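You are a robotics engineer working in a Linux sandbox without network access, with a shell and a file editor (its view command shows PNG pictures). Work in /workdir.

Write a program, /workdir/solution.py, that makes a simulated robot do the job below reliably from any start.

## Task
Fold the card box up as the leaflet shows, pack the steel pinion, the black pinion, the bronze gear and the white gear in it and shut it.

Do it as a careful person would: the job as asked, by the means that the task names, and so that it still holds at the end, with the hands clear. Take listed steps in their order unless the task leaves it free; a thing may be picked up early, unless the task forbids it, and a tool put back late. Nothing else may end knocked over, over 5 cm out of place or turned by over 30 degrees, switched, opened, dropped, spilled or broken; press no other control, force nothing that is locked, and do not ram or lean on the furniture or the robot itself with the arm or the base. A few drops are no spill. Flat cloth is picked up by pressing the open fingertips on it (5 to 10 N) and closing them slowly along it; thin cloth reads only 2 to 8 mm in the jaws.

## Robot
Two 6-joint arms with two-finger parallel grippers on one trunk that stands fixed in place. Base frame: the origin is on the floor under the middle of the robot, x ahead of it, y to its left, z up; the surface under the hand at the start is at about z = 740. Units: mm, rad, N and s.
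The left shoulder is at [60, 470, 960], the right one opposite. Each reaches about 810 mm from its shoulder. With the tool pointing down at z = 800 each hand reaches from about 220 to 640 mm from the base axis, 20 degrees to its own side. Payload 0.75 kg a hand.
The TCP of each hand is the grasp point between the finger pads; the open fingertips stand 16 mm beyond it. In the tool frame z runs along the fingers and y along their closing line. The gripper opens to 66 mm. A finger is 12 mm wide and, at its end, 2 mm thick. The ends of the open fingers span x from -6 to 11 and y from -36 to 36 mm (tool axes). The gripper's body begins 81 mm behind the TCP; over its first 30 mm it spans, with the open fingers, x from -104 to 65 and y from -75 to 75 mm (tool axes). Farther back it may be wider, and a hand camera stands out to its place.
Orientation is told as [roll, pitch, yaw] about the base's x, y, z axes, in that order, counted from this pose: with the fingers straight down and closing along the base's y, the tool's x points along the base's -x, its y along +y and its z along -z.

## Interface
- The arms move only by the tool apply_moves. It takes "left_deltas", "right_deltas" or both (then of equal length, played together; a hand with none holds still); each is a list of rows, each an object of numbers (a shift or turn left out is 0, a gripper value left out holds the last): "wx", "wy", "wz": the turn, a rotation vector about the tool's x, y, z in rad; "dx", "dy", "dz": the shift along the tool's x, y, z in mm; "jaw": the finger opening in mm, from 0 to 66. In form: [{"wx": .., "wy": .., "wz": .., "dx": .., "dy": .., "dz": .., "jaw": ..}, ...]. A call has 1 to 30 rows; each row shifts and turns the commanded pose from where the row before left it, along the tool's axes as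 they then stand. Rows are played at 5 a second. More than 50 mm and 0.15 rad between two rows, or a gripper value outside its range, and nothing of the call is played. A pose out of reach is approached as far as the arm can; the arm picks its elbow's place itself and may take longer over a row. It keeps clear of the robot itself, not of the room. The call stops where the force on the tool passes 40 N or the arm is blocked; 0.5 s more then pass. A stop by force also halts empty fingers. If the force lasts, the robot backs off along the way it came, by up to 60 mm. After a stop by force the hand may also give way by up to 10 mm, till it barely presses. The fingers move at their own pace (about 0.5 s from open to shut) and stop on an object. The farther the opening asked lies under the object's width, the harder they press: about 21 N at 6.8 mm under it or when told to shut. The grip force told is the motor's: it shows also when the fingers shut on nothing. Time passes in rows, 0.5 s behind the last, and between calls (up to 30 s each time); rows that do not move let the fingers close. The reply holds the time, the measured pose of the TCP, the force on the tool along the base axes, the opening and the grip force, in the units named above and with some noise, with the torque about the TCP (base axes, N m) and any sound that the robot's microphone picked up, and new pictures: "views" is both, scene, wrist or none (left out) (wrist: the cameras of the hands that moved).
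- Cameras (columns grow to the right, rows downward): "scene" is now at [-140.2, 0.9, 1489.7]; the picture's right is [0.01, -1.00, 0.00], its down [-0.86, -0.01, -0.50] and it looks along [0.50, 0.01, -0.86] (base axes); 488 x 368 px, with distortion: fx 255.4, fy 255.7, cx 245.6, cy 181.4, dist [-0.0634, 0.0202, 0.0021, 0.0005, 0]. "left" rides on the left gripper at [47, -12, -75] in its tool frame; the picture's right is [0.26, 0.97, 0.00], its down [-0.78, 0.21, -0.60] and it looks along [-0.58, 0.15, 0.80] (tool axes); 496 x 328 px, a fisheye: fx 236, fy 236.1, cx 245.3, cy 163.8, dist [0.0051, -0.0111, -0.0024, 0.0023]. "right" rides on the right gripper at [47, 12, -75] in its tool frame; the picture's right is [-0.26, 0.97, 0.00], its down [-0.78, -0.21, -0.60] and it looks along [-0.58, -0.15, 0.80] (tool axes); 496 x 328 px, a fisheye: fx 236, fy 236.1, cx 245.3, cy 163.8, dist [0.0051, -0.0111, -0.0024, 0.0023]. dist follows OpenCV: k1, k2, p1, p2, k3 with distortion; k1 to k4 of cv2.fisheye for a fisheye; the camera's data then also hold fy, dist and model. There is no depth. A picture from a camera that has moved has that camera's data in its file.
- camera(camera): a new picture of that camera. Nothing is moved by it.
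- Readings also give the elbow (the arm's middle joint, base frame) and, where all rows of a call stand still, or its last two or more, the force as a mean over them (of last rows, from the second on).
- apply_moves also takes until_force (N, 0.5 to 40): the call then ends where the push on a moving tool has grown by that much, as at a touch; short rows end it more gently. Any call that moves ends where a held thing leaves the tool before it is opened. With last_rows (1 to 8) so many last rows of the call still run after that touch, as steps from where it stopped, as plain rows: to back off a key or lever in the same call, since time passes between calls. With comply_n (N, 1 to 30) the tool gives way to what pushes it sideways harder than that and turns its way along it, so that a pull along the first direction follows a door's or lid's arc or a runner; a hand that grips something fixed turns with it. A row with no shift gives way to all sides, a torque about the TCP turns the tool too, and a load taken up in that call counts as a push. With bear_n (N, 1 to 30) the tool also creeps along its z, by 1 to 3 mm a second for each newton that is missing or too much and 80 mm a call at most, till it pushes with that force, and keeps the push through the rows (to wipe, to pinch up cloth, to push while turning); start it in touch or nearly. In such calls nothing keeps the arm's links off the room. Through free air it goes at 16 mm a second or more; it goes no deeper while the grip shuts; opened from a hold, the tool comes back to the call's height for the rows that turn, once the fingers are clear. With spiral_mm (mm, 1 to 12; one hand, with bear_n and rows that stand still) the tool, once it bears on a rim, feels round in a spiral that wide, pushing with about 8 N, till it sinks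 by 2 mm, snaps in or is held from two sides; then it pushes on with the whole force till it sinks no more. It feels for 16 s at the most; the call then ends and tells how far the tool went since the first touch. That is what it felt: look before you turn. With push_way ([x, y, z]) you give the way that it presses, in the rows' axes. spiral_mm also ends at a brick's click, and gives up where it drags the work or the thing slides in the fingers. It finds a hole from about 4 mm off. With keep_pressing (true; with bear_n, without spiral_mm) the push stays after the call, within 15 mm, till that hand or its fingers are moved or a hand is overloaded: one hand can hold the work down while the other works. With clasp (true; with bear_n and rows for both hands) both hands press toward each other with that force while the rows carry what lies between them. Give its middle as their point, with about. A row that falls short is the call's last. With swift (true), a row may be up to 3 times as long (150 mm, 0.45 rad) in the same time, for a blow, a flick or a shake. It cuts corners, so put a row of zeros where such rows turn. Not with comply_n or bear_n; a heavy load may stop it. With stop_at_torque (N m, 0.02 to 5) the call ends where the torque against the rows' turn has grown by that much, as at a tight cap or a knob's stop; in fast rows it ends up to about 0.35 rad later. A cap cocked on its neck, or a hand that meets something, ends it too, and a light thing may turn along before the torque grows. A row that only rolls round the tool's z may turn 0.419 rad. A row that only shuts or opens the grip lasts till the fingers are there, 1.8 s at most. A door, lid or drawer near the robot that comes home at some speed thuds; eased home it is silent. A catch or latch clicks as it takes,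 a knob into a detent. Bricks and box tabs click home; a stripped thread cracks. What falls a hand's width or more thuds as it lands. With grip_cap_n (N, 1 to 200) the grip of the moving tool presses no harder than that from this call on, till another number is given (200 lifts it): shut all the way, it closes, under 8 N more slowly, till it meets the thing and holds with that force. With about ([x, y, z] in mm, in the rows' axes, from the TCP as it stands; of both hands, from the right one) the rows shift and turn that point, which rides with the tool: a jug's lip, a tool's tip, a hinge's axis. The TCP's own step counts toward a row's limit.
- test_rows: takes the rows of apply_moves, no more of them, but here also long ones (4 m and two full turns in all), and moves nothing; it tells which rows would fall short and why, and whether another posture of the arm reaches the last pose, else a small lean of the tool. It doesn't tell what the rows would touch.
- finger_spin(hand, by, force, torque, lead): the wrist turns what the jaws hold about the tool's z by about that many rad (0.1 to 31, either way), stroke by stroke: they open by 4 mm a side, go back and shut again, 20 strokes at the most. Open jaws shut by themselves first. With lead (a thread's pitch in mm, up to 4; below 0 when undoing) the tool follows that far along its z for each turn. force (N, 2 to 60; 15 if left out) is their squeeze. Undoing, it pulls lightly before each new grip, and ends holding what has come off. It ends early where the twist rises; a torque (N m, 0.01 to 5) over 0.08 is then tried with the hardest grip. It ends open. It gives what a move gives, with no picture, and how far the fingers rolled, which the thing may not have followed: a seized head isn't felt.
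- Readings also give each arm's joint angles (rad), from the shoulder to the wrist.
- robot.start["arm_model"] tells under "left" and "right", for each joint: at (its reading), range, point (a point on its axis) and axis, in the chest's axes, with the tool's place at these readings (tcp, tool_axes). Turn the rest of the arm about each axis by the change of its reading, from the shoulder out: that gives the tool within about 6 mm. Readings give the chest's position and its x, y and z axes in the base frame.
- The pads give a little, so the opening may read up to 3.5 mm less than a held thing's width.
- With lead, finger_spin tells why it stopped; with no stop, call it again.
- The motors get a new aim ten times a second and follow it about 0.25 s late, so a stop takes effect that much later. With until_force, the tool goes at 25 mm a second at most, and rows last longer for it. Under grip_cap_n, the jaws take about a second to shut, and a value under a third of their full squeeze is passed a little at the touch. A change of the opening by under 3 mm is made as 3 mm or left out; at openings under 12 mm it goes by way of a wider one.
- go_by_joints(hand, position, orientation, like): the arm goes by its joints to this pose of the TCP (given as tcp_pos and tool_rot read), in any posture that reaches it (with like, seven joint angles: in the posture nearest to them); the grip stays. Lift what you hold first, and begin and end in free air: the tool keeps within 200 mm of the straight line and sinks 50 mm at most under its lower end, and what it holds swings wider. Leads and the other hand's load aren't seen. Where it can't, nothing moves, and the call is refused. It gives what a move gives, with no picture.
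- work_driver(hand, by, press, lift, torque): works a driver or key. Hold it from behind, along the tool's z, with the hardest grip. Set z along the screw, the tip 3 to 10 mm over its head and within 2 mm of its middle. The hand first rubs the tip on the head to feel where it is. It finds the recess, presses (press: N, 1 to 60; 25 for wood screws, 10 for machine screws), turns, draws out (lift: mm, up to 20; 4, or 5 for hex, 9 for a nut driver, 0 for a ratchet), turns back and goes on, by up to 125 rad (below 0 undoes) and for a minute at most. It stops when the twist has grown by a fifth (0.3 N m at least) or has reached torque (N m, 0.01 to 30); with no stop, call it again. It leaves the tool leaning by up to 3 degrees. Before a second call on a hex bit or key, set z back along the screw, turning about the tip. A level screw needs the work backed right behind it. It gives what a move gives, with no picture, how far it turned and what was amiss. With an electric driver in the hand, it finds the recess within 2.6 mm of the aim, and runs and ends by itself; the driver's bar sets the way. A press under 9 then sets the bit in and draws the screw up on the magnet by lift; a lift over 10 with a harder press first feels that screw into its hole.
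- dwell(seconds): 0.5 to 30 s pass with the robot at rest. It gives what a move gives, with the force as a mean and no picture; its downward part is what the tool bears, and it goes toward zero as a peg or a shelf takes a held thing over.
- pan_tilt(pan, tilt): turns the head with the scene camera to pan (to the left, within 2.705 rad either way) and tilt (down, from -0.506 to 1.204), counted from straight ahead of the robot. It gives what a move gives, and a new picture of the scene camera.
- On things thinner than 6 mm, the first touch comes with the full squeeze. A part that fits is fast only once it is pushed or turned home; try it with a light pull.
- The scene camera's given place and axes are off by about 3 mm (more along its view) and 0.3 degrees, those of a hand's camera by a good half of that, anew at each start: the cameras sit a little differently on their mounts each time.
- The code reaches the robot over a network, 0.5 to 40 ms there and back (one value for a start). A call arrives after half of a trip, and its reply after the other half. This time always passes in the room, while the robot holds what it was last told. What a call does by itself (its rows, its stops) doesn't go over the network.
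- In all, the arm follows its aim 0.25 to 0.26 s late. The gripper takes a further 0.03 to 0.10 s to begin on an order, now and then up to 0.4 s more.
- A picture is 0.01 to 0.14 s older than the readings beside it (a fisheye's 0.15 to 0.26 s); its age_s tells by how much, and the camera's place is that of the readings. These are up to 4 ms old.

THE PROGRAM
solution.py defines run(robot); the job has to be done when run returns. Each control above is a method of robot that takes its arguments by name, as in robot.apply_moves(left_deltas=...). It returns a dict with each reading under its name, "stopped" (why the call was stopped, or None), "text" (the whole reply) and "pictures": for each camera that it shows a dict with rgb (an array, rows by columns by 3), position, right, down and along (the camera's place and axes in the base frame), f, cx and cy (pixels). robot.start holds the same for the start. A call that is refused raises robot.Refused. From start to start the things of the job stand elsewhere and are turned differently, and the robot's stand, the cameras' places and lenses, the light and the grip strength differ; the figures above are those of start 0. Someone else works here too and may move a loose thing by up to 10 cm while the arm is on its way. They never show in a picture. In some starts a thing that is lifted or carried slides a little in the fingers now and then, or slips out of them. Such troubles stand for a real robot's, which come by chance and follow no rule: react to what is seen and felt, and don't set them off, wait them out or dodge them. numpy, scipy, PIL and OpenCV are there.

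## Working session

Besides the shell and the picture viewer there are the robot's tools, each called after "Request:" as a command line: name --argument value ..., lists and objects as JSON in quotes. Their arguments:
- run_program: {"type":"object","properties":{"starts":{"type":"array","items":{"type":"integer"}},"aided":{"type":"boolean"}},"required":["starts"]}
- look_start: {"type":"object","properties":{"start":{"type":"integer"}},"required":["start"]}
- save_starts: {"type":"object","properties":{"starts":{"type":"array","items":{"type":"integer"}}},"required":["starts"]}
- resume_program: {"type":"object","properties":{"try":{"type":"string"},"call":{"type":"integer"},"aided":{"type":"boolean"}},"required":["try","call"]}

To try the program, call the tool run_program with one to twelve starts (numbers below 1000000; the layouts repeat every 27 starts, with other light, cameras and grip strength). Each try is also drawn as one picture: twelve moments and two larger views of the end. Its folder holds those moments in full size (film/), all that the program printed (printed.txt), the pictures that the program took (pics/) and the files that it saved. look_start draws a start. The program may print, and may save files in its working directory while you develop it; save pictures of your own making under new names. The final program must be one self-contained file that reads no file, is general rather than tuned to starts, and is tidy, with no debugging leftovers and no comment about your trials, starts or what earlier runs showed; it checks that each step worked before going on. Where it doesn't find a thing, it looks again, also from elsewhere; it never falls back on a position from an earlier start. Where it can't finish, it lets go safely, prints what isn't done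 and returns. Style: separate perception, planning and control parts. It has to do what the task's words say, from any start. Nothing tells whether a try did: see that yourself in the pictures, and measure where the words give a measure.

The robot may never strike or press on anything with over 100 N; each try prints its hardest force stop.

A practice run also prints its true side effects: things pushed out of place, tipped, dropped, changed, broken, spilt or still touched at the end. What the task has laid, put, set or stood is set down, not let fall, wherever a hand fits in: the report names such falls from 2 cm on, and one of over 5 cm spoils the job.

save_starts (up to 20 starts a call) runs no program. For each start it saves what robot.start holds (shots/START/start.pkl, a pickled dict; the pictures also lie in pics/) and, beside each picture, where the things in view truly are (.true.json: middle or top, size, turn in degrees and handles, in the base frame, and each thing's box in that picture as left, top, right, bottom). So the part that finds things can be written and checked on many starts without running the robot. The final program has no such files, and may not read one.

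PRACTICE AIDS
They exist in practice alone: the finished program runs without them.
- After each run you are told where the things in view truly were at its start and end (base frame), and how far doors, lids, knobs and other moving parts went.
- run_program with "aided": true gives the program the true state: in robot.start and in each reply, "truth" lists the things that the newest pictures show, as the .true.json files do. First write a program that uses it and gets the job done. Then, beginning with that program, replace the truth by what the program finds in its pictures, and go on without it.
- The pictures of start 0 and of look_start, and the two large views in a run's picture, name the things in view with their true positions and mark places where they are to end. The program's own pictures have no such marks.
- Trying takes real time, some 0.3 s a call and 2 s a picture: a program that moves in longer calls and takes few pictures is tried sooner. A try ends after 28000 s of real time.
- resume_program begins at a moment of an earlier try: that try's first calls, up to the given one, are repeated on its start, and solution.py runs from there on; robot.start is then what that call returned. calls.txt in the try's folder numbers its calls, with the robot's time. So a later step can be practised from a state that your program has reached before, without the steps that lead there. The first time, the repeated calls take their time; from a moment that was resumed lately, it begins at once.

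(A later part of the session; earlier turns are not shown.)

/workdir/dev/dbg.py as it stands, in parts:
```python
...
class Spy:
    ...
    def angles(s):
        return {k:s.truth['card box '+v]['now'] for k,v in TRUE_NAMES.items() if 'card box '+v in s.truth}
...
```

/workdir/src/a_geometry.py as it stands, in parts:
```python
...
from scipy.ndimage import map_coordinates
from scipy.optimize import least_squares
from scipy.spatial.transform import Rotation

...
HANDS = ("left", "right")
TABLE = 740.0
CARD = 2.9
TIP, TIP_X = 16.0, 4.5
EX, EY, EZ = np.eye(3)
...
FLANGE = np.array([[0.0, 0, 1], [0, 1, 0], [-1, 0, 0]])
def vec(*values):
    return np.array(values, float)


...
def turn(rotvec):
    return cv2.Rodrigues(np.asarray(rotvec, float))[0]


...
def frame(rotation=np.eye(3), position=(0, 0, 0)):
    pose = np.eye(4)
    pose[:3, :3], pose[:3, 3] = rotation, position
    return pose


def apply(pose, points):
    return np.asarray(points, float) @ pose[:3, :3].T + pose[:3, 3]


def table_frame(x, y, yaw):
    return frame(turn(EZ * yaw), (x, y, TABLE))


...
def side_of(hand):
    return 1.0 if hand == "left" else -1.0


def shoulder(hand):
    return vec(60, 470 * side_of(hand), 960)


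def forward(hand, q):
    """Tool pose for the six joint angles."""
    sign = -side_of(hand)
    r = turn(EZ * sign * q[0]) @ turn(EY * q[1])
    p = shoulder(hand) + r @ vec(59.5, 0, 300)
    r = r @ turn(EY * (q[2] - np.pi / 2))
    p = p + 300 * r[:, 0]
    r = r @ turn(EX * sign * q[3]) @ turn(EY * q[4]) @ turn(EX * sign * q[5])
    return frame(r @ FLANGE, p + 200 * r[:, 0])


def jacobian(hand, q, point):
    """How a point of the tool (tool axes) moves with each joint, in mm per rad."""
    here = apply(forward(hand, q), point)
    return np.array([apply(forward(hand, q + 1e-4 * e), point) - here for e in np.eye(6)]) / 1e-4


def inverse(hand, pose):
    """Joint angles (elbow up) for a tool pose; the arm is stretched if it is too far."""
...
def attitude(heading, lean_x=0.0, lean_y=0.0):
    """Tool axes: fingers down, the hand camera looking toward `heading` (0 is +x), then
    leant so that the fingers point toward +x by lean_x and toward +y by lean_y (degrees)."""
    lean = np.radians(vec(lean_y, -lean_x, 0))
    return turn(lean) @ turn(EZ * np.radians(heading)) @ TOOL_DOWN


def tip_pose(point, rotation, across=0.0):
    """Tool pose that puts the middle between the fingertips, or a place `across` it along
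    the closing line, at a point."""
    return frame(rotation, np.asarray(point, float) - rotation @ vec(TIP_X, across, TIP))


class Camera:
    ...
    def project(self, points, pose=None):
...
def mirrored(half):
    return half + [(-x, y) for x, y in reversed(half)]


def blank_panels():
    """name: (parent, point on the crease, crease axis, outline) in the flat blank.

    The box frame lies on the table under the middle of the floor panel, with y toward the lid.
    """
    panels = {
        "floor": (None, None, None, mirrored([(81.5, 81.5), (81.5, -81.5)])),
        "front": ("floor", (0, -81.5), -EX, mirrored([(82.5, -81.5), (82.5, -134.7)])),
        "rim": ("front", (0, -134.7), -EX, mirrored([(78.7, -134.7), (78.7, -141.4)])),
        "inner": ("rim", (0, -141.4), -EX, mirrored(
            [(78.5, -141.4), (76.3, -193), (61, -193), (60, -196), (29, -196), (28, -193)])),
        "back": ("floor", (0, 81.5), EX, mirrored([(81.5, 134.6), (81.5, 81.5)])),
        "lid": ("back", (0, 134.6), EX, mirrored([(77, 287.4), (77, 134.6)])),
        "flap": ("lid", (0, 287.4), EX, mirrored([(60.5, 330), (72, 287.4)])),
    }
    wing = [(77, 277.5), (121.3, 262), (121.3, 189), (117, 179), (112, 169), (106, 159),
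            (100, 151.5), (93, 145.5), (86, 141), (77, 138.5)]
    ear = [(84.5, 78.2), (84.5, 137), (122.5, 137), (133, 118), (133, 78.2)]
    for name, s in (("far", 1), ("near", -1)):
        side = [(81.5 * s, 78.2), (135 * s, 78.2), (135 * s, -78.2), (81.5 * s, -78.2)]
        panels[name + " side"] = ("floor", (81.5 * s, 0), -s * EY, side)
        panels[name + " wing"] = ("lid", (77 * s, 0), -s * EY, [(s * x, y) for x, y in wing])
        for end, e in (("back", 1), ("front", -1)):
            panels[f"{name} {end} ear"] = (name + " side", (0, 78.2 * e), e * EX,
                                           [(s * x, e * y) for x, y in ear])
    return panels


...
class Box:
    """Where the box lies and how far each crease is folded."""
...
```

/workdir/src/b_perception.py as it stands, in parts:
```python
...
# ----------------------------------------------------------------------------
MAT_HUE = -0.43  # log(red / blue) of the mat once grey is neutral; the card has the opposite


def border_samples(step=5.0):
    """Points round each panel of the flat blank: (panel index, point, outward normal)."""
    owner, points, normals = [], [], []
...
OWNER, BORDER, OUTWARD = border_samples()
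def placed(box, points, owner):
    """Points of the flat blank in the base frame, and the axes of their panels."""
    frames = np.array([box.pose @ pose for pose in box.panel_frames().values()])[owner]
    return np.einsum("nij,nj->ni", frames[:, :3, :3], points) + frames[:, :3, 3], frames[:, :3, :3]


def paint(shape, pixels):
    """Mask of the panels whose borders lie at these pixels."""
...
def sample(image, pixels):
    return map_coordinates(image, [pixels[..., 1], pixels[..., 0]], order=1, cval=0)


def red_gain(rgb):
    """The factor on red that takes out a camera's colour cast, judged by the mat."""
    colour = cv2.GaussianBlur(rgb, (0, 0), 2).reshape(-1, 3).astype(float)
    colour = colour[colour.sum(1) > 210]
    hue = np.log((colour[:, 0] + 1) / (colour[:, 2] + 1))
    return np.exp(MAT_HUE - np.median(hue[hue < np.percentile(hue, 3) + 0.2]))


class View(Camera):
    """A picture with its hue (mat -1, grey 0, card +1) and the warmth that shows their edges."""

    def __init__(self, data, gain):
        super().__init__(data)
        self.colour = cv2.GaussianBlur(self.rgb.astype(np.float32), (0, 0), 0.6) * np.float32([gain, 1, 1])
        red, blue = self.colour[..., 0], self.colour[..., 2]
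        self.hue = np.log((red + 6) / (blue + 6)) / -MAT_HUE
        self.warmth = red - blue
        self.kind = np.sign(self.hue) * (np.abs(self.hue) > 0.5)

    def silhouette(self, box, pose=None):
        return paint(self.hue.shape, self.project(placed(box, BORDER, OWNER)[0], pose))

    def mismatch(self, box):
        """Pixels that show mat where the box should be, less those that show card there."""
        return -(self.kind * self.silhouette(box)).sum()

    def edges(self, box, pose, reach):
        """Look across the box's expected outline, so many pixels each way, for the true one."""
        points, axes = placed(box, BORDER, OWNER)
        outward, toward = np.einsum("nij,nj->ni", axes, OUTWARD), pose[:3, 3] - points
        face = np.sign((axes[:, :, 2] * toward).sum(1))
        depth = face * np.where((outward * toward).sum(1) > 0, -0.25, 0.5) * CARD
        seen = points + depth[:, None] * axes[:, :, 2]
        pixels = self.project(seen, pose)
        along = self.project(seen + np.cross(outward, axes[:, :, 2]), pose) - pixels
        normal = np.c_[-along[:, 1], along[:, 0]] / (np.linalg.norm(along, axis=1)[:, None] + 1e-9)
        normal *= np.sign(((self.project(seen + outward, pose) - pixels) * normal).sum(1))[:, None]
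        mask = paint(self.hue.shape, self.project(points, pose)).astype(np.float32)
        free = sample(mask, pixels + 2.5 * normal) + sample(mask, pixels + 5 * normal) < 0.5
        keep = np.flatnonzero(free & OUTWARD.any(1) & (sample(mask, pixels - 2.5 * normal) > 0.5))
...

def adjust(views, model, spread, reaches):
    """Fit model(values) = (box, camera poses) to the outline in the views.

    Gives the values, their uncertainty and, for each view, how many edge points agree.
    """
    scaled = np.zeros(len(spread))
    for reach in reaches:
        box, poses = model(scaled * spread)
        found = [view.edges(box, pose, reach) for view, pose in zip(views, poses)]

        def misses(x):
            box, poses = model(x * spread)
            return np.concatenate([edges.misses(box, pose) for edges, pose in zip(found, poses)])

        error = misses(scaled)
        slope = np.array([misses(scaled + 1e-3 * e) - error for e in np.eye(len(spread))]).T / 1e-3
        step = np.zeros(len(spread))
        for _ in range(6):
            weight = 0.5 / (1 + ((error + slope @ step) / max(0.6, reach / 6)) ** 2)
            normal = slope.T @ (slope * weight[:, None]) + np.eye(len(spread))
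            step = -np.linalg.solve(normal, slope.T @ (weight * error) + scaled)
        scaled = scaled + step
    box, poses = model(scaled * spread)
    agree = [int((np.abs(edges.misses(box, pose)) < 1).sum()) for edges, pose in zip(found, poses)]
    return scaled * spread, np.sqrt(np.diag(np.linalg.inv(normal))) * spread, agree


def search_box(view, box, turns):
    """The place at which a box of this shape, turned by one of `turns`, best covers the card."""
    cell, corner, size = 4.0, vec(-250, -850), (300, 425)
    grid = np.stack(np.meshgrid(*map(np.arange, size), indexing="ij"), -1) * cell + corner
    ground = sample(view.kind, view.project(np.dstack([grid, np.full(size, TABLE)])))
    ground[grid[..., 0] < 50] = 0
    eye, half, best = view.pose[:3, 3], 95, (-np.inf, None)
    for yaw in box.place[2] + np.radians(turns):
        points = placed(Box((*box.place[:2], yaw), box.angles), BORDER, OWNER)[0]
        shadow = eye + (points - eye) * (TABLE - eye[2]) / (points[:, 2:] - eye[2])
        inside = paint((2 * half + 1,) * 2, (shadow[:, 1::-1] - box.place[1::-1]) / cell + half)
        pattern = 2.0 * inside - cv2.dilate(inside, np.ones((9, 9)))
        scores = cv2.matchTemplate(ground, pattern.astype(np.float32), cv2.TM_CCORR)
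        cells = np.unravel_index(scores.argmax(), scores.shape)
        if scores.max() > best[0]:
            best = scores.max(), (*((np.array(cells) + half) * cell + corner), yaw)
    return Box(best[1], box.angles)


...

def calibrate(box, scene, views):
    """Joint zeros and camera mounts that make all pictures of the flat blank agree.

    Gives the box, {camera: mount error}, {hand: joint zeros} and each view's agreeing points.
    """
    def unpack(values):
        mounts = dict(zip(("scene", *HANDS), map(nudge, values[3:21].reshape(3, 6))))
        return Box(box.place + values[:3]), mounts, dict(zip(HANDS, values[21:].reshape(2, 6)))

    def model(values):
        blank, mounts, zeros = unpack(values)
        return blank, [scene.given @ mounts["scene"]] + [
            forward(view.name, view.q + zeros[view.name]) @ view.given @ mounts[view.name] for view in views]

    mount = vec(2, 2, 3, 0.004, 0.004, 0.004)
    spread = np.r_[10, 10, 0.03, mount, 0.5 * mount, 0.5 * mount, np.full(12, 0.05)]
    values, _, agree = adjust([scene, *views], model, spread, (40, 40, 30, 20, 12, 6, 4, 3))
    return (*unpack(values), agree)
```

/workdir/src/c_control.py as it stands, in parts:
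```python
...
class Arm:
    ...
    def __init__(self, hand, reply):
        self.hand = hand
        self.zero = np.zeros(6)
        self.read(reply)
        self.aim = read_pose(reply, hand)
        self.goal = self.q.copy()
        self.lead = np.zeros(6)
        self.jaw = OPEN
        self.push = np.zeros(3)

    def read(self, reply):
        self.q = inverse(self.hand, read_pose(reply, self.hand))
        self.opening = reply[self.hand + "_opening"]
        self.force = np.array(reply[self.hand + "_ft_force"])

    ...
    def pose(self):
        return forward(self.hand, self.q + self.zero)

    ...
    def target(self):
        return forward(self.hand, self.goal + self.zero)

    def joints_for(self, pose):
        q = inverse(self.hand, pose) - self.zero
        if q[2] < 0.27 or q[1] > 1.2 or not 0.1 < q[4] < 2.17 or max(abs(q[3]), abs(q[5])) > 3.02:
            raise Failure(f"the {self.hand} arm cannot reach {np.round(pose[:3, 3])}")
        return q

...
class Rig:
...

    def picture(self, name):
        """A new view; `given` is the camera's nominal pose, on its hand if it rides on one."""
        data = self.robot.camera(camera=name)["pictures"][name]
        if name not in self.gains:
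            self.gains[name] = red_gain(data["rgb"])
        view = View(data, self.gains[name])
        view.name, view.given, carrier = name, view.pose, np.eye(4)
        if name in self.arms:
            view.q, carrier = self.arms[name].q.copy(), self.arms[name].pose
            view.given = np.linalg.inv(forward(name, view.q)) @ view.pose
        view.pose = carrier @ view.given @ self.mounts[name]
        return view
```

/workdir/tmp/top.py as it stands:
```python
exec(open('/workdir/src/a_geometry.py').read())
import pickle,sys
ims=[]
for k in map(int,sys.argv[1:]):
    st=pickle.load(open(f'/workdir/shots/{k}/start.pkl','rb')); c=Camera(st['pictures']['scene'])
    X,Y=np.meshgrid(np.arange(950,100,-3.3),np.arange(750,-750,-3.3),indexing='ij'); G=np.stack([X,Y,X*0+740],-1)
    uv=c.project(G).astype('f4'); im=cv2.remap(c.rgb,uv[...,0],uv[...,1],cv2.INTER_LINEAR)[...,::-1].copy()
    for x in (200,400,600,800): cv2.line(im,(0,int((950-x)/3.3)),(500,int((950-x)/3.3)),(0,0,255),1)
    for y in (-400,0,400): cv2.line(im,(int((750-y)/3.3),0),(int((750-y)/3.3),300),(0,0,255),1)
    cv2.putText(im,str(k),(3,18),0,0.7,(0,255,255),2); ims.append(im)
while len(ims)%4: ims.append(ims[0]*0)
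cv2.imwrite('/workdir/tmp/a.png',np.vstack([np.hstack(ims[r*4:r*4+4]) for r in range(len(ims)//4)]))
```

View /workdir/tmp/a.png

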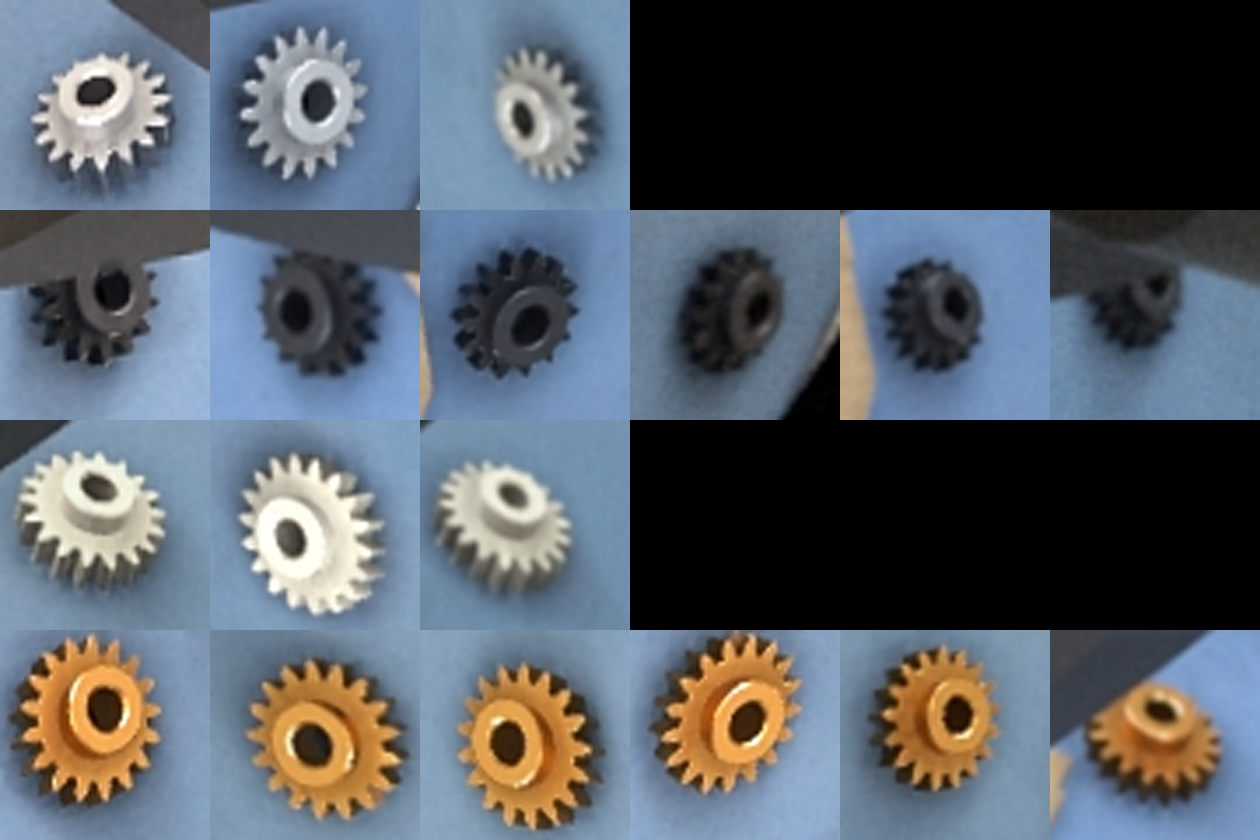

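```bash
cd /workdir && python3 - <<'E'
p='src/a_geometry.py'; s=open(p).read()
a=s.index('def forward(hand, q):'); b=s.index('def jacobian')
s=s[:a]+'''def forward(hand, q, flaws=np.zeros(15)):
    """Tool pose for the six joint angles. An arm's flaws are the errors of its joint zeros (6),
    its shoulder's place (3) and tilt (2) and its links' lengths and sideways set (4)."""
    sign = -side_of(hand)
    q = q + flaws[:6]
    upper, fore, wrist, aside = flaws[11:]
    r = turn((*flaws[9:11], 0)) @ turn(EZ * sign * q[0]) @ turn(EY * q[1])
    p = shoulder(hand) + flaws[6:9] + r @ vec(59.5, aside, 300 + upper)
    r = r @ turn(EY * (q[2] - np.pi / 2))
    p = p + (300 + fore) * r[:, 0]
    r = r @ turn(EX * sign * q[3]) @ turn(EY * q[4]) @ turn(EX * sign * q[5])
    return frame(r @ FLANGE, p + (200 + wrist) * r[:, 0])


'''+s[b:]
s=s.replace('mirrored([(77, 287.4), (77, 134.6)])','mirrored([(78, 287.4), (78, 134.6)])').replace('[(60.5, 330), (72, 287.4)]','[(60.6, 331.5), (72.6, 287.4)]')
s=s.replace('''[(77, 277.5), (121.3, 262), (121.3, 189), (117, 179), (112, 169), (106, 159),
            (100, 151.5), (93, 145.5), (86, 141), (77, 138.5)]''','''[(77, 279.4), (122, 263.6), (122, 190), (117, 179), (111.7, 169), (105.5, 159.3),
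            (99.5, 152), (92.6, 146), (85.7, 141.7), (77, 139.5)]''')
s=s.replace('[(84.5, 78.2), (84.5, 137), (122.5, 137), (133, 118), (133, 78.2)]','[(84.5, 78.2), (84.5, 138.2), (122.2, 138.2), (132.7, 119), (132.7, 78.2)]')
s=s.replace('(135 * s, 78.2), (135 * s, -78.2)','(134.7 * s, 78.2), (134.7 * s, -78.2)')
s=s.replace('from scipy.optimize import least_squares\n','')
open(p,'w').write(s)

p='src/c_control.py'; s=open(p).read()
s=s.replace('self.zero = np.zeros(6)','self.flaws = np.zeros(len(FLAWS))')
s=s.replace('forward(self.hand, self.q + self.zero)','forward(self.hand, self.q, self.flaws)').replace('forward(self.hand, self.goal + self.zero)','forward(self.hand, self.goal, self.flaws)')
s=s.replace('''        q = inverse(self.hand, pose) - self.zero
''','''        ideal = pose
        for _ in range(3):
            q = inverse(self.hand, ideal) - self.flaws[:6]
            ideal = pose @ np.linalg.inv(forward(self.hand, q, self.flaws)) @ forward(self.hand, q + self.flaws[:6])
''')
open(p,'w').write(s)

p='src/b_perception.py'; s=open(p).read()
s=s.replace('depth = face * np.where((outward * toward).sum(1) > 0, -0.25, 0.5) * CARD','depth = face * ((outward * toward).sum(1) < 0) * CARD / 2')
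a=s.index('def adjust('); b=s.index('def search_box')
s=s[:a]+'''def adjust(views, model, spread, reaches):
    """Fit model(values) = [(box, camera pose) for each view] to the outline in the views.

    Gives the values, their uncertainty and, for each view, how many edge points agree.
    """
    scaled = np.zeros(len(spread))
    for reach in reaches:
        found = [view.edges(*state, reach) for view, state in zip(views, model(scaled * spread))]

        def misses(x):
            return [edges.misses(*state) for edges, state in zip(found, model(x * spread))]

        error = np.concatenate(misses(scaled))
        slope = np.array([np.concatenate(misses(scaled + 1e-3 * e)) - error
                          for e in np.eye(len(spread))]).T / 1e-3
        step = np.zeros(len(spread))
        for _ in range(6):
            weight = 1 / (1 + ((error + slope @ step) / max(0.6, reach / 6)) ** 2)
            normal = slope.T @ (slope * weight[:, None]) + np.eye(len(spread))
            step = -np.linalg.solve(normal, slope.T @ (weight * error) + scaled)
        scaled = scaled + step
    agree = [int((np.abs(error) < 1).sum()) for error in misses(scaled)]
    return scaled * spread, np.sqrt(np.diag(np.linalg.inv(normal))) * spread, agree


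'''+s[b:]
a=s.index('def calibrate(')
s=s[:a]+'''def calibrate(surveys):
    """Camera mounts and arm flaws that make all pictures of the flat blank agree.

    `surveys` holds (box, views) for each place at which the blank was seen. Gives the last
    box, {camera: mount error}, {hand: flaws} and the agreeing edge points of each view.
    """
    def unpack(values):
        mounts, flaws, shifts = np.split(values, (18, 18 + 2 * len(FLAWS)))
        return ([Box(box.place + shift) for (box, _), shift in zip(surveys, shifts.reshape(-1, 3))],
                dict(zip(("scene", *HANDS), map(nudge, mounts.reshape(3, 6)))),
                dict(zip(HANDS, flaws.reshape(2, -1))))

    def model(values):
        boxes, mounts, flaws = unpack(values)
        return [(box, view.pose_for(mounts, flaws)) for box, (_, views) in zip(boxes, surveys) for view in views]

    spread = np.r_[MOUNT, 0.55 * MOUNT, 0.55 * MOUNT, FLAWS, FLAWS, np.tile((10, 10, 0.03), len(surveys))]
    views = [view for _, seen in surveys for view in seen]
    values, _, agree = adjust(views, model, spread, (40, 40, 25, 15, 8, 4, 3))
    boxes, mounts, flaws = unpack(values)
    return boxes[-1], mounts, flaws, agree


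def find_gears(view, box, level=0.0):
    """Middles of round things of a gear's size that lie on the mat or the card, best first."""
    cell, corner, size = 2.0, vec(150, -560), (290, 560)
    grid = np.stack(np.meshgrid(*map(np.arange, size), indexing="ij"), -1) * cell + corner
    pixels = view.project(np.dstack([grid, np.full(size, TABLE + level + 6)]))
    card = view.silhouette(box)
    foreign = np.where(card, np.abs(view.hue - 1.35) - 0.75, view.hue + 0.75)
    known = cv2.morphologyEx(card, cv2.MORPH_GRADIENT, np.ones((3, 3))) == 0
    known = sample(np.float32(known), pixels)
    foreign = sample(np.clip(foreign / 0.25, 0, 1), pixels) * known
    offsets = np.stack(np.meshgrid(*[np.arange(-22, 23)] * 2, indexing="ij"), -1) * cell
    radius = np.linalg.norm(offsets, axis=-1)

    def share(zone):
        kernel = np.float32(zone / zone.sum())
        return cv2.filter2D(foreign, -1, kernel) / np.maximum(cv2.filter2D(known, -1, kernel), 0.7)

    score = share(radius < 18) - 1.3 * share((radius > 31) & (radius < 41))
    gears = []
    while score.max() > 0.45:
        middle = grid[np.unravel_index(score.argmax(), size)]
        best = score.max()
        score[np.linalg.norm(grid - middle, axis=-1) < 33] = 0
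        for _ in range(3):
            weight = foreign * (np.linalg.norm(grid - middle, axis=-1) < 29)
            middle = np.tensordot(weight, grid) / weight.sum()
        gears.append(np.r_[middle, best])
    return gears
'''
s=s.replace('''    def silhouette(self, box, pose=None):
        return paint(self.hue.shape, self.project(placed(box, BORDER, OWNER)[0], pose))
''','''    def pose_for(self, mounts, flaws):
        carrier = forward(self.name, self.q, flaws[self.name]) if self.name in HANDS else np.eye(4)
        return carrier @ self.given @ mounts[self.name]

    def silhouette(self, box):
        return paint(self.hue.shape, self.project(placed(box, BORDER, OWNER)[0]))
''')
s=s.replace('''MAT_HUE = -0.43  # log(red / blue) of the mat once grey is neutral; the card has the opposite
''','''MAT_HUE = -0.43  # log(red / blue) of the mat once grey is neutral; the card has the opposite
# How far the head camera's mount and an arm's build (see forward) usually are from nominal.
MOUNT = vec(2, 2, 3, 0.004, 0.004, 0.004)
FLAWS = vec(0.03, 0.015, 0.015, 0.06, 0.03, 0.06, 4, 4, 3, 0.007, 0.007, 1.5, 1.5, 1.2, 1.5)
''')
s=s.replace('''    """A picture with its hue (mat -1, grey 0, card +1) and the warmth that shows their edges."""

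    def __init__(self, data, gain):
        super().__init__(data)
''','''    """A picture with its hue (mat -1, grey 0, card +1) and the warmth that shows their edges.

    `given` is the camera's nominal pose; for a hand's camera it is relative to the tool, and
    `q` holds that arm's joint readings.
    """

    def __init__(self, data, gain, name, q=None):
        super().__init__(data)
        self.name, self.q = name, q
        self.given = self.pose if q is None else np.linalg.inv(forward(name, q)) @ self.pose
''')
open(p,'w').write(s)

p='src/c_control.py'; s=open(p).read()
i=s.index('    def picture(self, name):')
s=s[:i]+'''    def picture(self, name):
        data = self.robot.camera(camera=name)["pictures"][name]
        if name not in self.gains:
            self.gains[name] = red_gain(data["rgb"])
        view = View(data, self.gains[name], name, self.arms[name].q if name in HANDS else None)
        view.pose = view.pose_for(self.mounts, {hand: arm.flaws for hand, arm in self.arms.items()})
        return view
'''
open(p,'w').write(s)
E
cat > tmp/t2.py <<'E'
import glob,pickle,time,sys
exec(''.join(open(f).read() for f in sorted(glob.glob('/workdir/src/*.py'))))
np.set_printoptions(precision=2,suppress=True,linewidth=200)
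def revive(d,gain):
    v=View(dict(right=EX,down=EY,along=EZ,position=EX,f=1,cx=0,cy=0,rgb=d['rgb']),gain,'scene'); v.__dict__.update(d); return v
def load(path):
    D=pickle.load(open(path,'rb')); return D,[revive(d,D['gains'][d['name']]) for d in D['views']]
def settle(V,mounts,flaws):
    for v in V: v.pose=v.pose_for(mounts,flaws)
def tiperr(v,box,mounts,flaws):
    T=forward(v.name,v.q,flaws[v.name])@frame(position=EZ*TIP); M=frame(position=-EZ*TIP)@v.given@mounts[v.name]
    return adjust([v],lambda x:[(box,frame(turn(x[3:])@T[:3,:3],T[:3,3]+x[:3])@M)],vec(10,10,10,.05,.05,.05),(6,4,3,3))
if __name__=='__main__':
  for path in sys.argv[1:]:
    D,V=load(path); t=time.time()
    box,mounts,flaws,ag=calibrate([(Box(D['box']),V[:1]+V[2:])]); settle(V,mounts,flaws)
    print(path,'%.1fs'%(time.time()-t),'box err',(box.place-D['true'])*[1,1,57.3],min(ag))
    E=np.array([np.r_[tiperr(v,box,mounts,flaws)[:2]] for v in V[2:]])
    print('rms',np.sqrt((E[:,:3]**2).mean(0)),np.degrees(np.sqrt((E[:,3:6]**2).mean(0))),'own sd',np.sqrt((E[:,6:9]**2).mean(0)))
    # half the views against the other half: tip positions over the work area
    Z=[calibrate([(Box(D['box']),V[:1]+V[2+k::2])]) for k in (0,1)]
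    for h in HANDS:
        e=[]
        for x,y,hd,ly in ((375,0,0,0),(280,40,90,15),(490,-80,78,20),(375,-100,-90,20),(375,150,0,-35),(560,250,0,0),(560,-250,0,0)):
            if y*side_of(h)<-120: continue
            q=inverse(h,tip_pose((x,y,745),attitude(hd,0,ly))); P=[apply(np.linalg.inv(z[0].pose)@forward(h,q,z[2][h]),EZ*TIP) for z in Z]; e.append(P[0]-P[1])
        print(' half-half',h,abs(np.array(e)).max(0),np.sqrt((np.array(e)**2).mean(0)))
    G=np.array([D['truth'][n]['centre'][:2] for n in ('steel pinion','black pinion','bronze gear','white gear')]); G=apply(box.pose@np.linalg.inv(table_frame(*D['true'])),np.c_[G,np.zeros(4)])[:,:2]
    good=[];bad=[]
    for v in V[1:]:
        for g in find_gears(v,box):
            d=np.linalg.norm(G-g[:2],axis=1); k=d.argmin()
            if d[k]<12: good.append(np.r_[k,g[:2]-G[k],g[2]]); 
            else: bad.append((v.name,g.round(2).tolist()))
        if v.name=='scene': print(' scene gears',np.array(good).round(1).tolist(),bad)
    good=np.array(good); print(' all',len(good),np.sqrt((good[:,1:3]**2).mean(0)),'bad',len(bad),bad[:3])
E
python3 tmp/t2.py runs/054_start*/survey.pkl
```

```text
runs/054_start0/survey.pkl 4.5s box err [-1.11 -2.68 -0.55] 93
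rms [0.51 0.43 0.3 ] [0.09 0.15 0.06] own sd [0.77 0.59 0.45]
 half-half left [0.57 0.88 1.18] [0.38 0.64 0.92]
 half-half right [0.96 1.07 0.67] [0.57 0.67 0.39]
 scene gears [[0.0, 2.0, 0.5, 1.0], [3.0, 0.9, 0.8, 1.0], [2.0, -0.7, 1.0, 0.9], [1.0, 1.3, 1.8, 0.6]] [('scene', [719.59, 329.94, 0.76]), ('scene', [716.95, -39.8, 0.69]), ('scene', [481.31, 553.32, 0.58]), ('scene', [719.32, 301.83, 0.54]), ('scene', [718.84, 267.54, 0.53]), ('scene', [636.53, -546.79, 0.53]), ('scene', [718.59, 146.24, 0.52]), ('scene', [718.55, 209.84, 0.52]), ('scene', [717.38, 83.92, 0.48])]
 all 41 [5.07 3.86] bad 230 [('scene', [719.59, 329.94, 0.76]), ('scene', [716.95, -39.8, 0.69]), ('scene', [481.31, 553.32, 0.58])]
runs/054_start13/survey.pkl 4.5s box err [2.14 1.91 0.12] 100
rms [0.54 0.36 0.34] [0.08 0.19 0.05] own sd [0.73 0.53 0.44]
 half-half left [0.71 1.53 0.37] [0.38 0.73 0.22]
 half-half right [1.33 1.4  0.44] [0.66 0.85 0.33]
 scene gears [[0.0, 2.1, -0.0, 1.0], [3.0, 0.4, -0.0, 0.9], [2.0, 2.8, -1.5, 0.9], [1.0, 3.1, 0.8, 0.5]] [('scene', [474.29, -549.23, 0.76]), ('scene', [493.71, -552.83, 0.48])]
 all 42 [3.46 2.84] bad 136 [('scene', [474.29, -549.23, 0.76]), ('scene', [493.71, -552.83, 0.48]), ('left', [318.05, -52.52, 0.58])]
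runs/054_start17/survey.pkl 4.4s box err [ 1.33 -1.1  -0.16] 86
rms [0.47 0.67 0.66] [0.18 0.16 0.08] own sd [0.86 1.22 0.9 ]
 half-half left [0.23 1.14 1.23] [0.17 0.75 0.82]
 half-half right [1.45 0.3  0.49] [0.74 0.22 0.36]
 scene gears [[0.0, 3.6, 0.2, 1.0], [3.0, 1.7, -0.8, 1.0], [2.0, 2.9, 0.2, 0.9]] [('scene', [475.58, -554.39, 0.59]), ('scene', [493.99, 552.31, 0.51])]
 all 50 [4.47 3.26] bad 197 [('scene', [475.58, -554.39, 0.59]), ('scene', [493.99, 552.31, 0.51]), ('left', [576.32, 333.71, 0.68])]
runs/054_start2/survey.pkl 4.4s box err [2.33 0.85 0.44] 90
rms [0.6  0.76 0.76] [0.18 0.2  0.12] own sd [1.2  1.46 1.49]
 half-half left [0.22 1.59 0.79] [0.13 0.92 0.44]
 half-half right [0.34 1.42 0.99] [0.27 0.76 0.65]
 scene gears [[0.0, 5.2, 1.5, 1.0], [3.0, 0.2, -0.8, 0.9], [2.0, 1.5, -1.7, 0.9], [1.0, 3.8, 0.2, 0.5]] [('scene', [710.94, 548.82, 0.74]), ('scene', [690.3, -535.13, 0.51]), ('scene', [570.65, -545.65, 0.5]), ('scene', [362.67, -540.79, 0.46])]
 all 51 [3.66 3.61] bad 192 [('scene', [710.94, 548.82, 0.74]), ('scene', [690.3, -535.13, 0.51]), ('scene', [570.65, -545.65, 0.5])]
```

```bash
cd /workdir && python3 - <<'E'
p='src/b_perception.py'; s=open(p).read()
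a=s.index('def find_gears(')
s=s[:a]+'''def find_gears(view, box):
    """Middles of round things of a gear's size that lie on the mat or the card, best first."""
    cell, corner, size = 2.0, vec(100, -600), (340, 600)
    grid = np.stack(np.meshgrid(*map(np.arange, size), indexing="ij"), -1) * cell + corner
    pixels = view.project(np.dstack([grid, np.full(size, TABLE + 7)]))
    card = view.silhouette(box)
    off_mat = (0.7 - view.warmth / np.median(view.warmth[view.hue < -0.7])) / 0.35
    off_card = (np.abs(view.hue - 1.35) - 0.7) / 0.25
    border = cv2.morphologyEx(card, cv2.MORPH_GRADIENT, np.ones((3, 3)))
    known = sample(np.float32(border == 0), pixels)
    foreign = sample(np.clip(np.where(card, off_card, off_mat), 0, 1), pixels) * known
    radius = np.hypot(*np.mgrid[-22:23, -22:23]) * cell

    def share(zone):
        kernel = np.float32(zone / zone.sum())
        return cv2.filter2D(foreign, -1, kernel) / np.maximum(cv2.filter2D(known, -1, kernel), 0.7)

    score = share(radius < 18) - 2.5 * share((radius > 32) & (radius < 41))
    score[(np.abs(grid - (440, 0)) > (280, 520)).any(-1)] = 0
    gears = []
    while score.max() > 0.45:
        middle = grid[np.unravel_index(score.argmax(), size)]
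        best = score.max()
        score[np.linalg.norm(grid - middle, axis=-1) < 33] = 0
        for _ in range(3):
            weight = foreign * (np.linalg.norm(grid - middle, axis=-1) < 29)
            middle = np.tensordot(weight, grid) / weight.sum()
        gears.append(np.r_[middle, best])
    return gears
'''
open(p,'w').write(s)
E
cat > tmp/t5.py <<'E'
__name__='x'
exec(open('/workdir/tmp/t2.py').read())
import os
if not os.path.exists('tmp/cal.pkl'):
    pickle.dump({p:calibrate([(Box(D['box']),V[:1]+V[2:])]) for p in glob.glob('runs/054_start*/survey.pkl') for D,V in [load(p)]},open('tmp/cal.pkl','wb'))
for path,(box,mounts,flaws,ag) in pickle.load(open('tmp/cal.pkl','rb')).items():
    D,V=load(path); settle(V,mounts,flaws)
    G=np.array([D['truth'][n]['centre'][:2] for n in ('steel pinion','black pinion','bronze gear','white gear')]); G=apply(box.pose@np.linalg.inv(table_frame(*D['true'])),np.c_[G,np.zeros(4)])[:,:2]
    good=[];bad=[]
    for i,v in enumerate(V[1:]):
        for g in find_gears(v,box):
            d=np.linalg.norm(G-g[:2],axis=1); k=d.argmin()
            if d[k]<12: good.append(np.r_[k,g[:2]-G[k],g[2]]); 
            else: bad.append((i+1,g.round(2).tolist()))
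        if v.name=='scene': print(' scene gears',np.array(good).round(1).tolist(),bad)
    good=np.array(good); print(' all',len(good),np.median(abs(good[:,1:3]),0),abs(good[:,1:3]).max(0),'bad',len(bad),bad[:6])
P=np.load('/workdir/tmp/poses.npy'); T=pickle.load(open('tmp/truth27.pkl','rb')); o=[]
for i in range(27):
    s=pickle.load(open(f'/workdir/shots/{i}/start.pkl','rb')); d=s['pictures']['scene']; v=View(d,red_gain(d['rgb']),'scene')
    b=search_box(v,Box((350,0,0)),np.arange(-40,40,4)); val,sd,ag=adjust([v],lambda x:[(Box(b.place+x),v.pose)],vec(10,10,0.05),(6,3,2)); b=Box(b.place+val)
    import json; G=np.array([t['centre'][:2] for t in json.load(open(f'shots/{i}/pics/000_scene.true.json')) if t['name'].endswith(('gear','pinion')) and 'goal' not in t['name']])
    F=find_gears(v,b); o.append('%d:%d/'%(i,len(G))+','.join(('%.1f' if np.linalg.norm(G-g[:2],axis=1).min()<20 else 'BAD%.1f')%g[2] for g in F))
print(' '.join(o))
E
python3 tmp/t5.py
```

```text
Traceback (most recent call last):
  File "/workdir/tmp/t5.py", line 5, in <module>
    pickle.dump({p:calibrate([(Box(D['box']),V[:1]+V[2:])]) for p in glob.glob('runs/054_start*/survey.pkl') for D,V in [load(p)]},open('tmp/cal.pkl','wb'))
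    ~~~~~~~~~~~^^^^^^^^^^^^^^^^^^^^^^^^^^^^^^^^^^^^^^^^^^^^^^^^^^^^^^^^^^^^^^^^^^^^^^^^^^^^^^^^^^^^^^^^^^^^^^^^^^^^^^^^^^^^^^^^^^^^^^^^^^^^^^^^^^^^^^^^^^^^^
_pickle.PicklingError: Can't pickle <class 'x.Box'>: import of module 'x' failed
```

```bash
cd /workdir && rm tmp/cal.pkl; sed -i "1,2c\\
src=open('/workdir/tmp/t2.py').read(); exec(src[:src.index('if __name__')])" tmp/t5.py && python3 tmp/t5.py
```

```text
 scene gears [[0.0, 1.2, -1.1, 1.0], [3.0, -0.7, -0.2, 1.0], [2.0, 1.8, 0.1, 0.9], [1.0, -0.8, -0.9, 0.8]] []
 all 45 [0.63 0.49] [7.24 6.27] bad 4 [(2, [575.55, 332.81, 0.53]), (7, [461.25, 478.55, 0.84]), (19, [478.14, -217.9, 0.9]), (24, [557.94, 70.78, 0.5])]
 scene gears [[0.0, 1.8, -0.5, 1.0], [3.0, -2.1, -1.2, 1.0], [2.0, 0.0, -2.0, 1.0], [1.0, 1.1, -1.1, 0.9]] []
 all 46 [1.26 1.06] [8.1  7.17] bad 7 [(7, [470.4, 446.51, 0.83]), (12, [556.12, -57.22, 0.75]), (12, [277.16, 491.54, 0.47]), (14, [183.87, 376.1, 0.56]), (19, [486.31, -254.69, 0.88]), (25, [154.73, -56.5, 0.5])]
 scene gears [[0.0, -0.9, -1.9, 1.0], [3.0, -0.8, -0.1, 0.9], [2.0, 0.8, -1.6, 0.9], [1.0, 1.2, -0.8, 0.8]] []
 all 41 [1.11 1.38] [ 8.81 10.34] bad 9 [(4, [551.82, -150.84, 0.92]), (7, [478.0, 240.82, 0.86]), (10, [568.93, -146.73, 0.93]), (12, [558.18, -49.76, 0.81]), (14, [653.44, -199.89, 0.5]), (16, [554.89, 163.35, 0.57])]
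 scene gears [[0.0, -1.3, -0.5, 1.0], [3.0, -1.0, 1.0, 1.0], [2.0, -2.6, 0.1, 0.9], [1.0, -2.1, 0.6, 0.9]] []
 all 34 [1.1 1.3] [8.87 7.97] bad 7 [(3, [580.9, 221.32, 0.81]), (7, [508.57, 431.68, 0.85]), (12, [588.55, -21.03, 0.78]), (15, [570.53, -98.79, 1.0]), (16, [576.73, 215.46, 0.53]), (19, [535.64, -250.85, 0.88])]Traceback (most recent call last):
  File "/workdir/tmp/t5.py", line 20, in <module>
    import json; G=np.array([t['centre'][:2] for t in json.load(open(f'shots/{i}/pics/000_scene.true.json')) if t['name'].endswith(('gear','pinion')) and 'goal' not in t['name']])
                                                                                                                ~^^^^^^^^
TypeError: string indices must be integers, not 'str'
```

```bash
cd /workdir && python3 - <<'E'
src=open('/workdir/tmp/t2.py').read(); exec(src[:src.index('if __name__')])
import json
o=[]
for i in range(27):
    s=pickle.load(open(f'/workdir/shots/{i}/start.pkl','rb')); d=s['pictures']['scene']; v=View(d,red_gain(d['rgb']),'scene')
    b=search_box(v,Box((350,0,0)),np.arange(-40,40,4)); val,sd,ag=adjust([v],lambda x:[(Box(b.place+x),v.pose)],vec(10,10,0.05),(6,3,2)); b=Box(b.place+val)
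    J=json.load(open(f'shots/{i}/pics/000_scene.true.json')); J=[x for x in J.values() if isinstance(x,list)][0]
    G=np.array([t['centre'][:2] for t in J if t['name'].endswith(('gear','pinion')) and 'goal' not in t['name']])
    F=find_gears(v,b); o.append('%d:%d/'%(i,len(G))+','.join(('%.1f' if np.linalg.norm(G-g[:2],axis=1).min()<20 else 'BAD%.1f')%g[2] for g in F))
print(' '.join(o))
E
python3 tmp/top.py 1 2 5 6 9 10 12 13 17 21 24 25
```

```text
0:4/1.0,1.0,0.9,0.8,BAD0.7 1:4/1.0,1.0,0.9,0.9 2:4/1.0,0.9,0.8,0.8 3:4/1.0,1.0,1.0,1.0 4:4/1.0,1.0,1.0,1.0 5:4/1.0,0.9,0.8,0.7 6:4/1.0,1.0,0.9,0.9,BAD0.6 7:4/1.0,1.0,0.9,0.9,BAD0.6 8:4/1.0,0.9,0.9,0.6,BAD0.5 9:4/1.0,1.0,1.0,0.9,BAD0.6 10:4/1.0,0.9,0.9,0.9 11:4/1.0,1.0,0.9,0.9,BAD0.7 12:4/1.0,1.0,1.0,1.0,BAD0.7 13:4/1.0,1.0,0.9,0.8 14:4/0.9,0.9,0.7,0.7 15:4/1.0,0.9,0.8,0.7 16:4/1.0,0.9,0.9,0.8,BAD0.7 17:4/1.0,1.0,0.9,0.9,BAD0.7 18:4/1.0,1.0,1.0,0.9,BAD0.7 19:4/1.0,1.0,0.8,0.5 20:4/1.0,0.9,0.9,0.8 21:4/1.0,1.0,1.0,0.8,BAD0.6,BAD0.6 22:4/1.0,1.0,0.9,0.9 23:4/1.0,1.0,0.9,0.8 24:4/1.0,1.0,0.9,0.9 25:4/1.0,0.8,0.7,0.7 26:4/1.0,1.0,1.0,0.6
```

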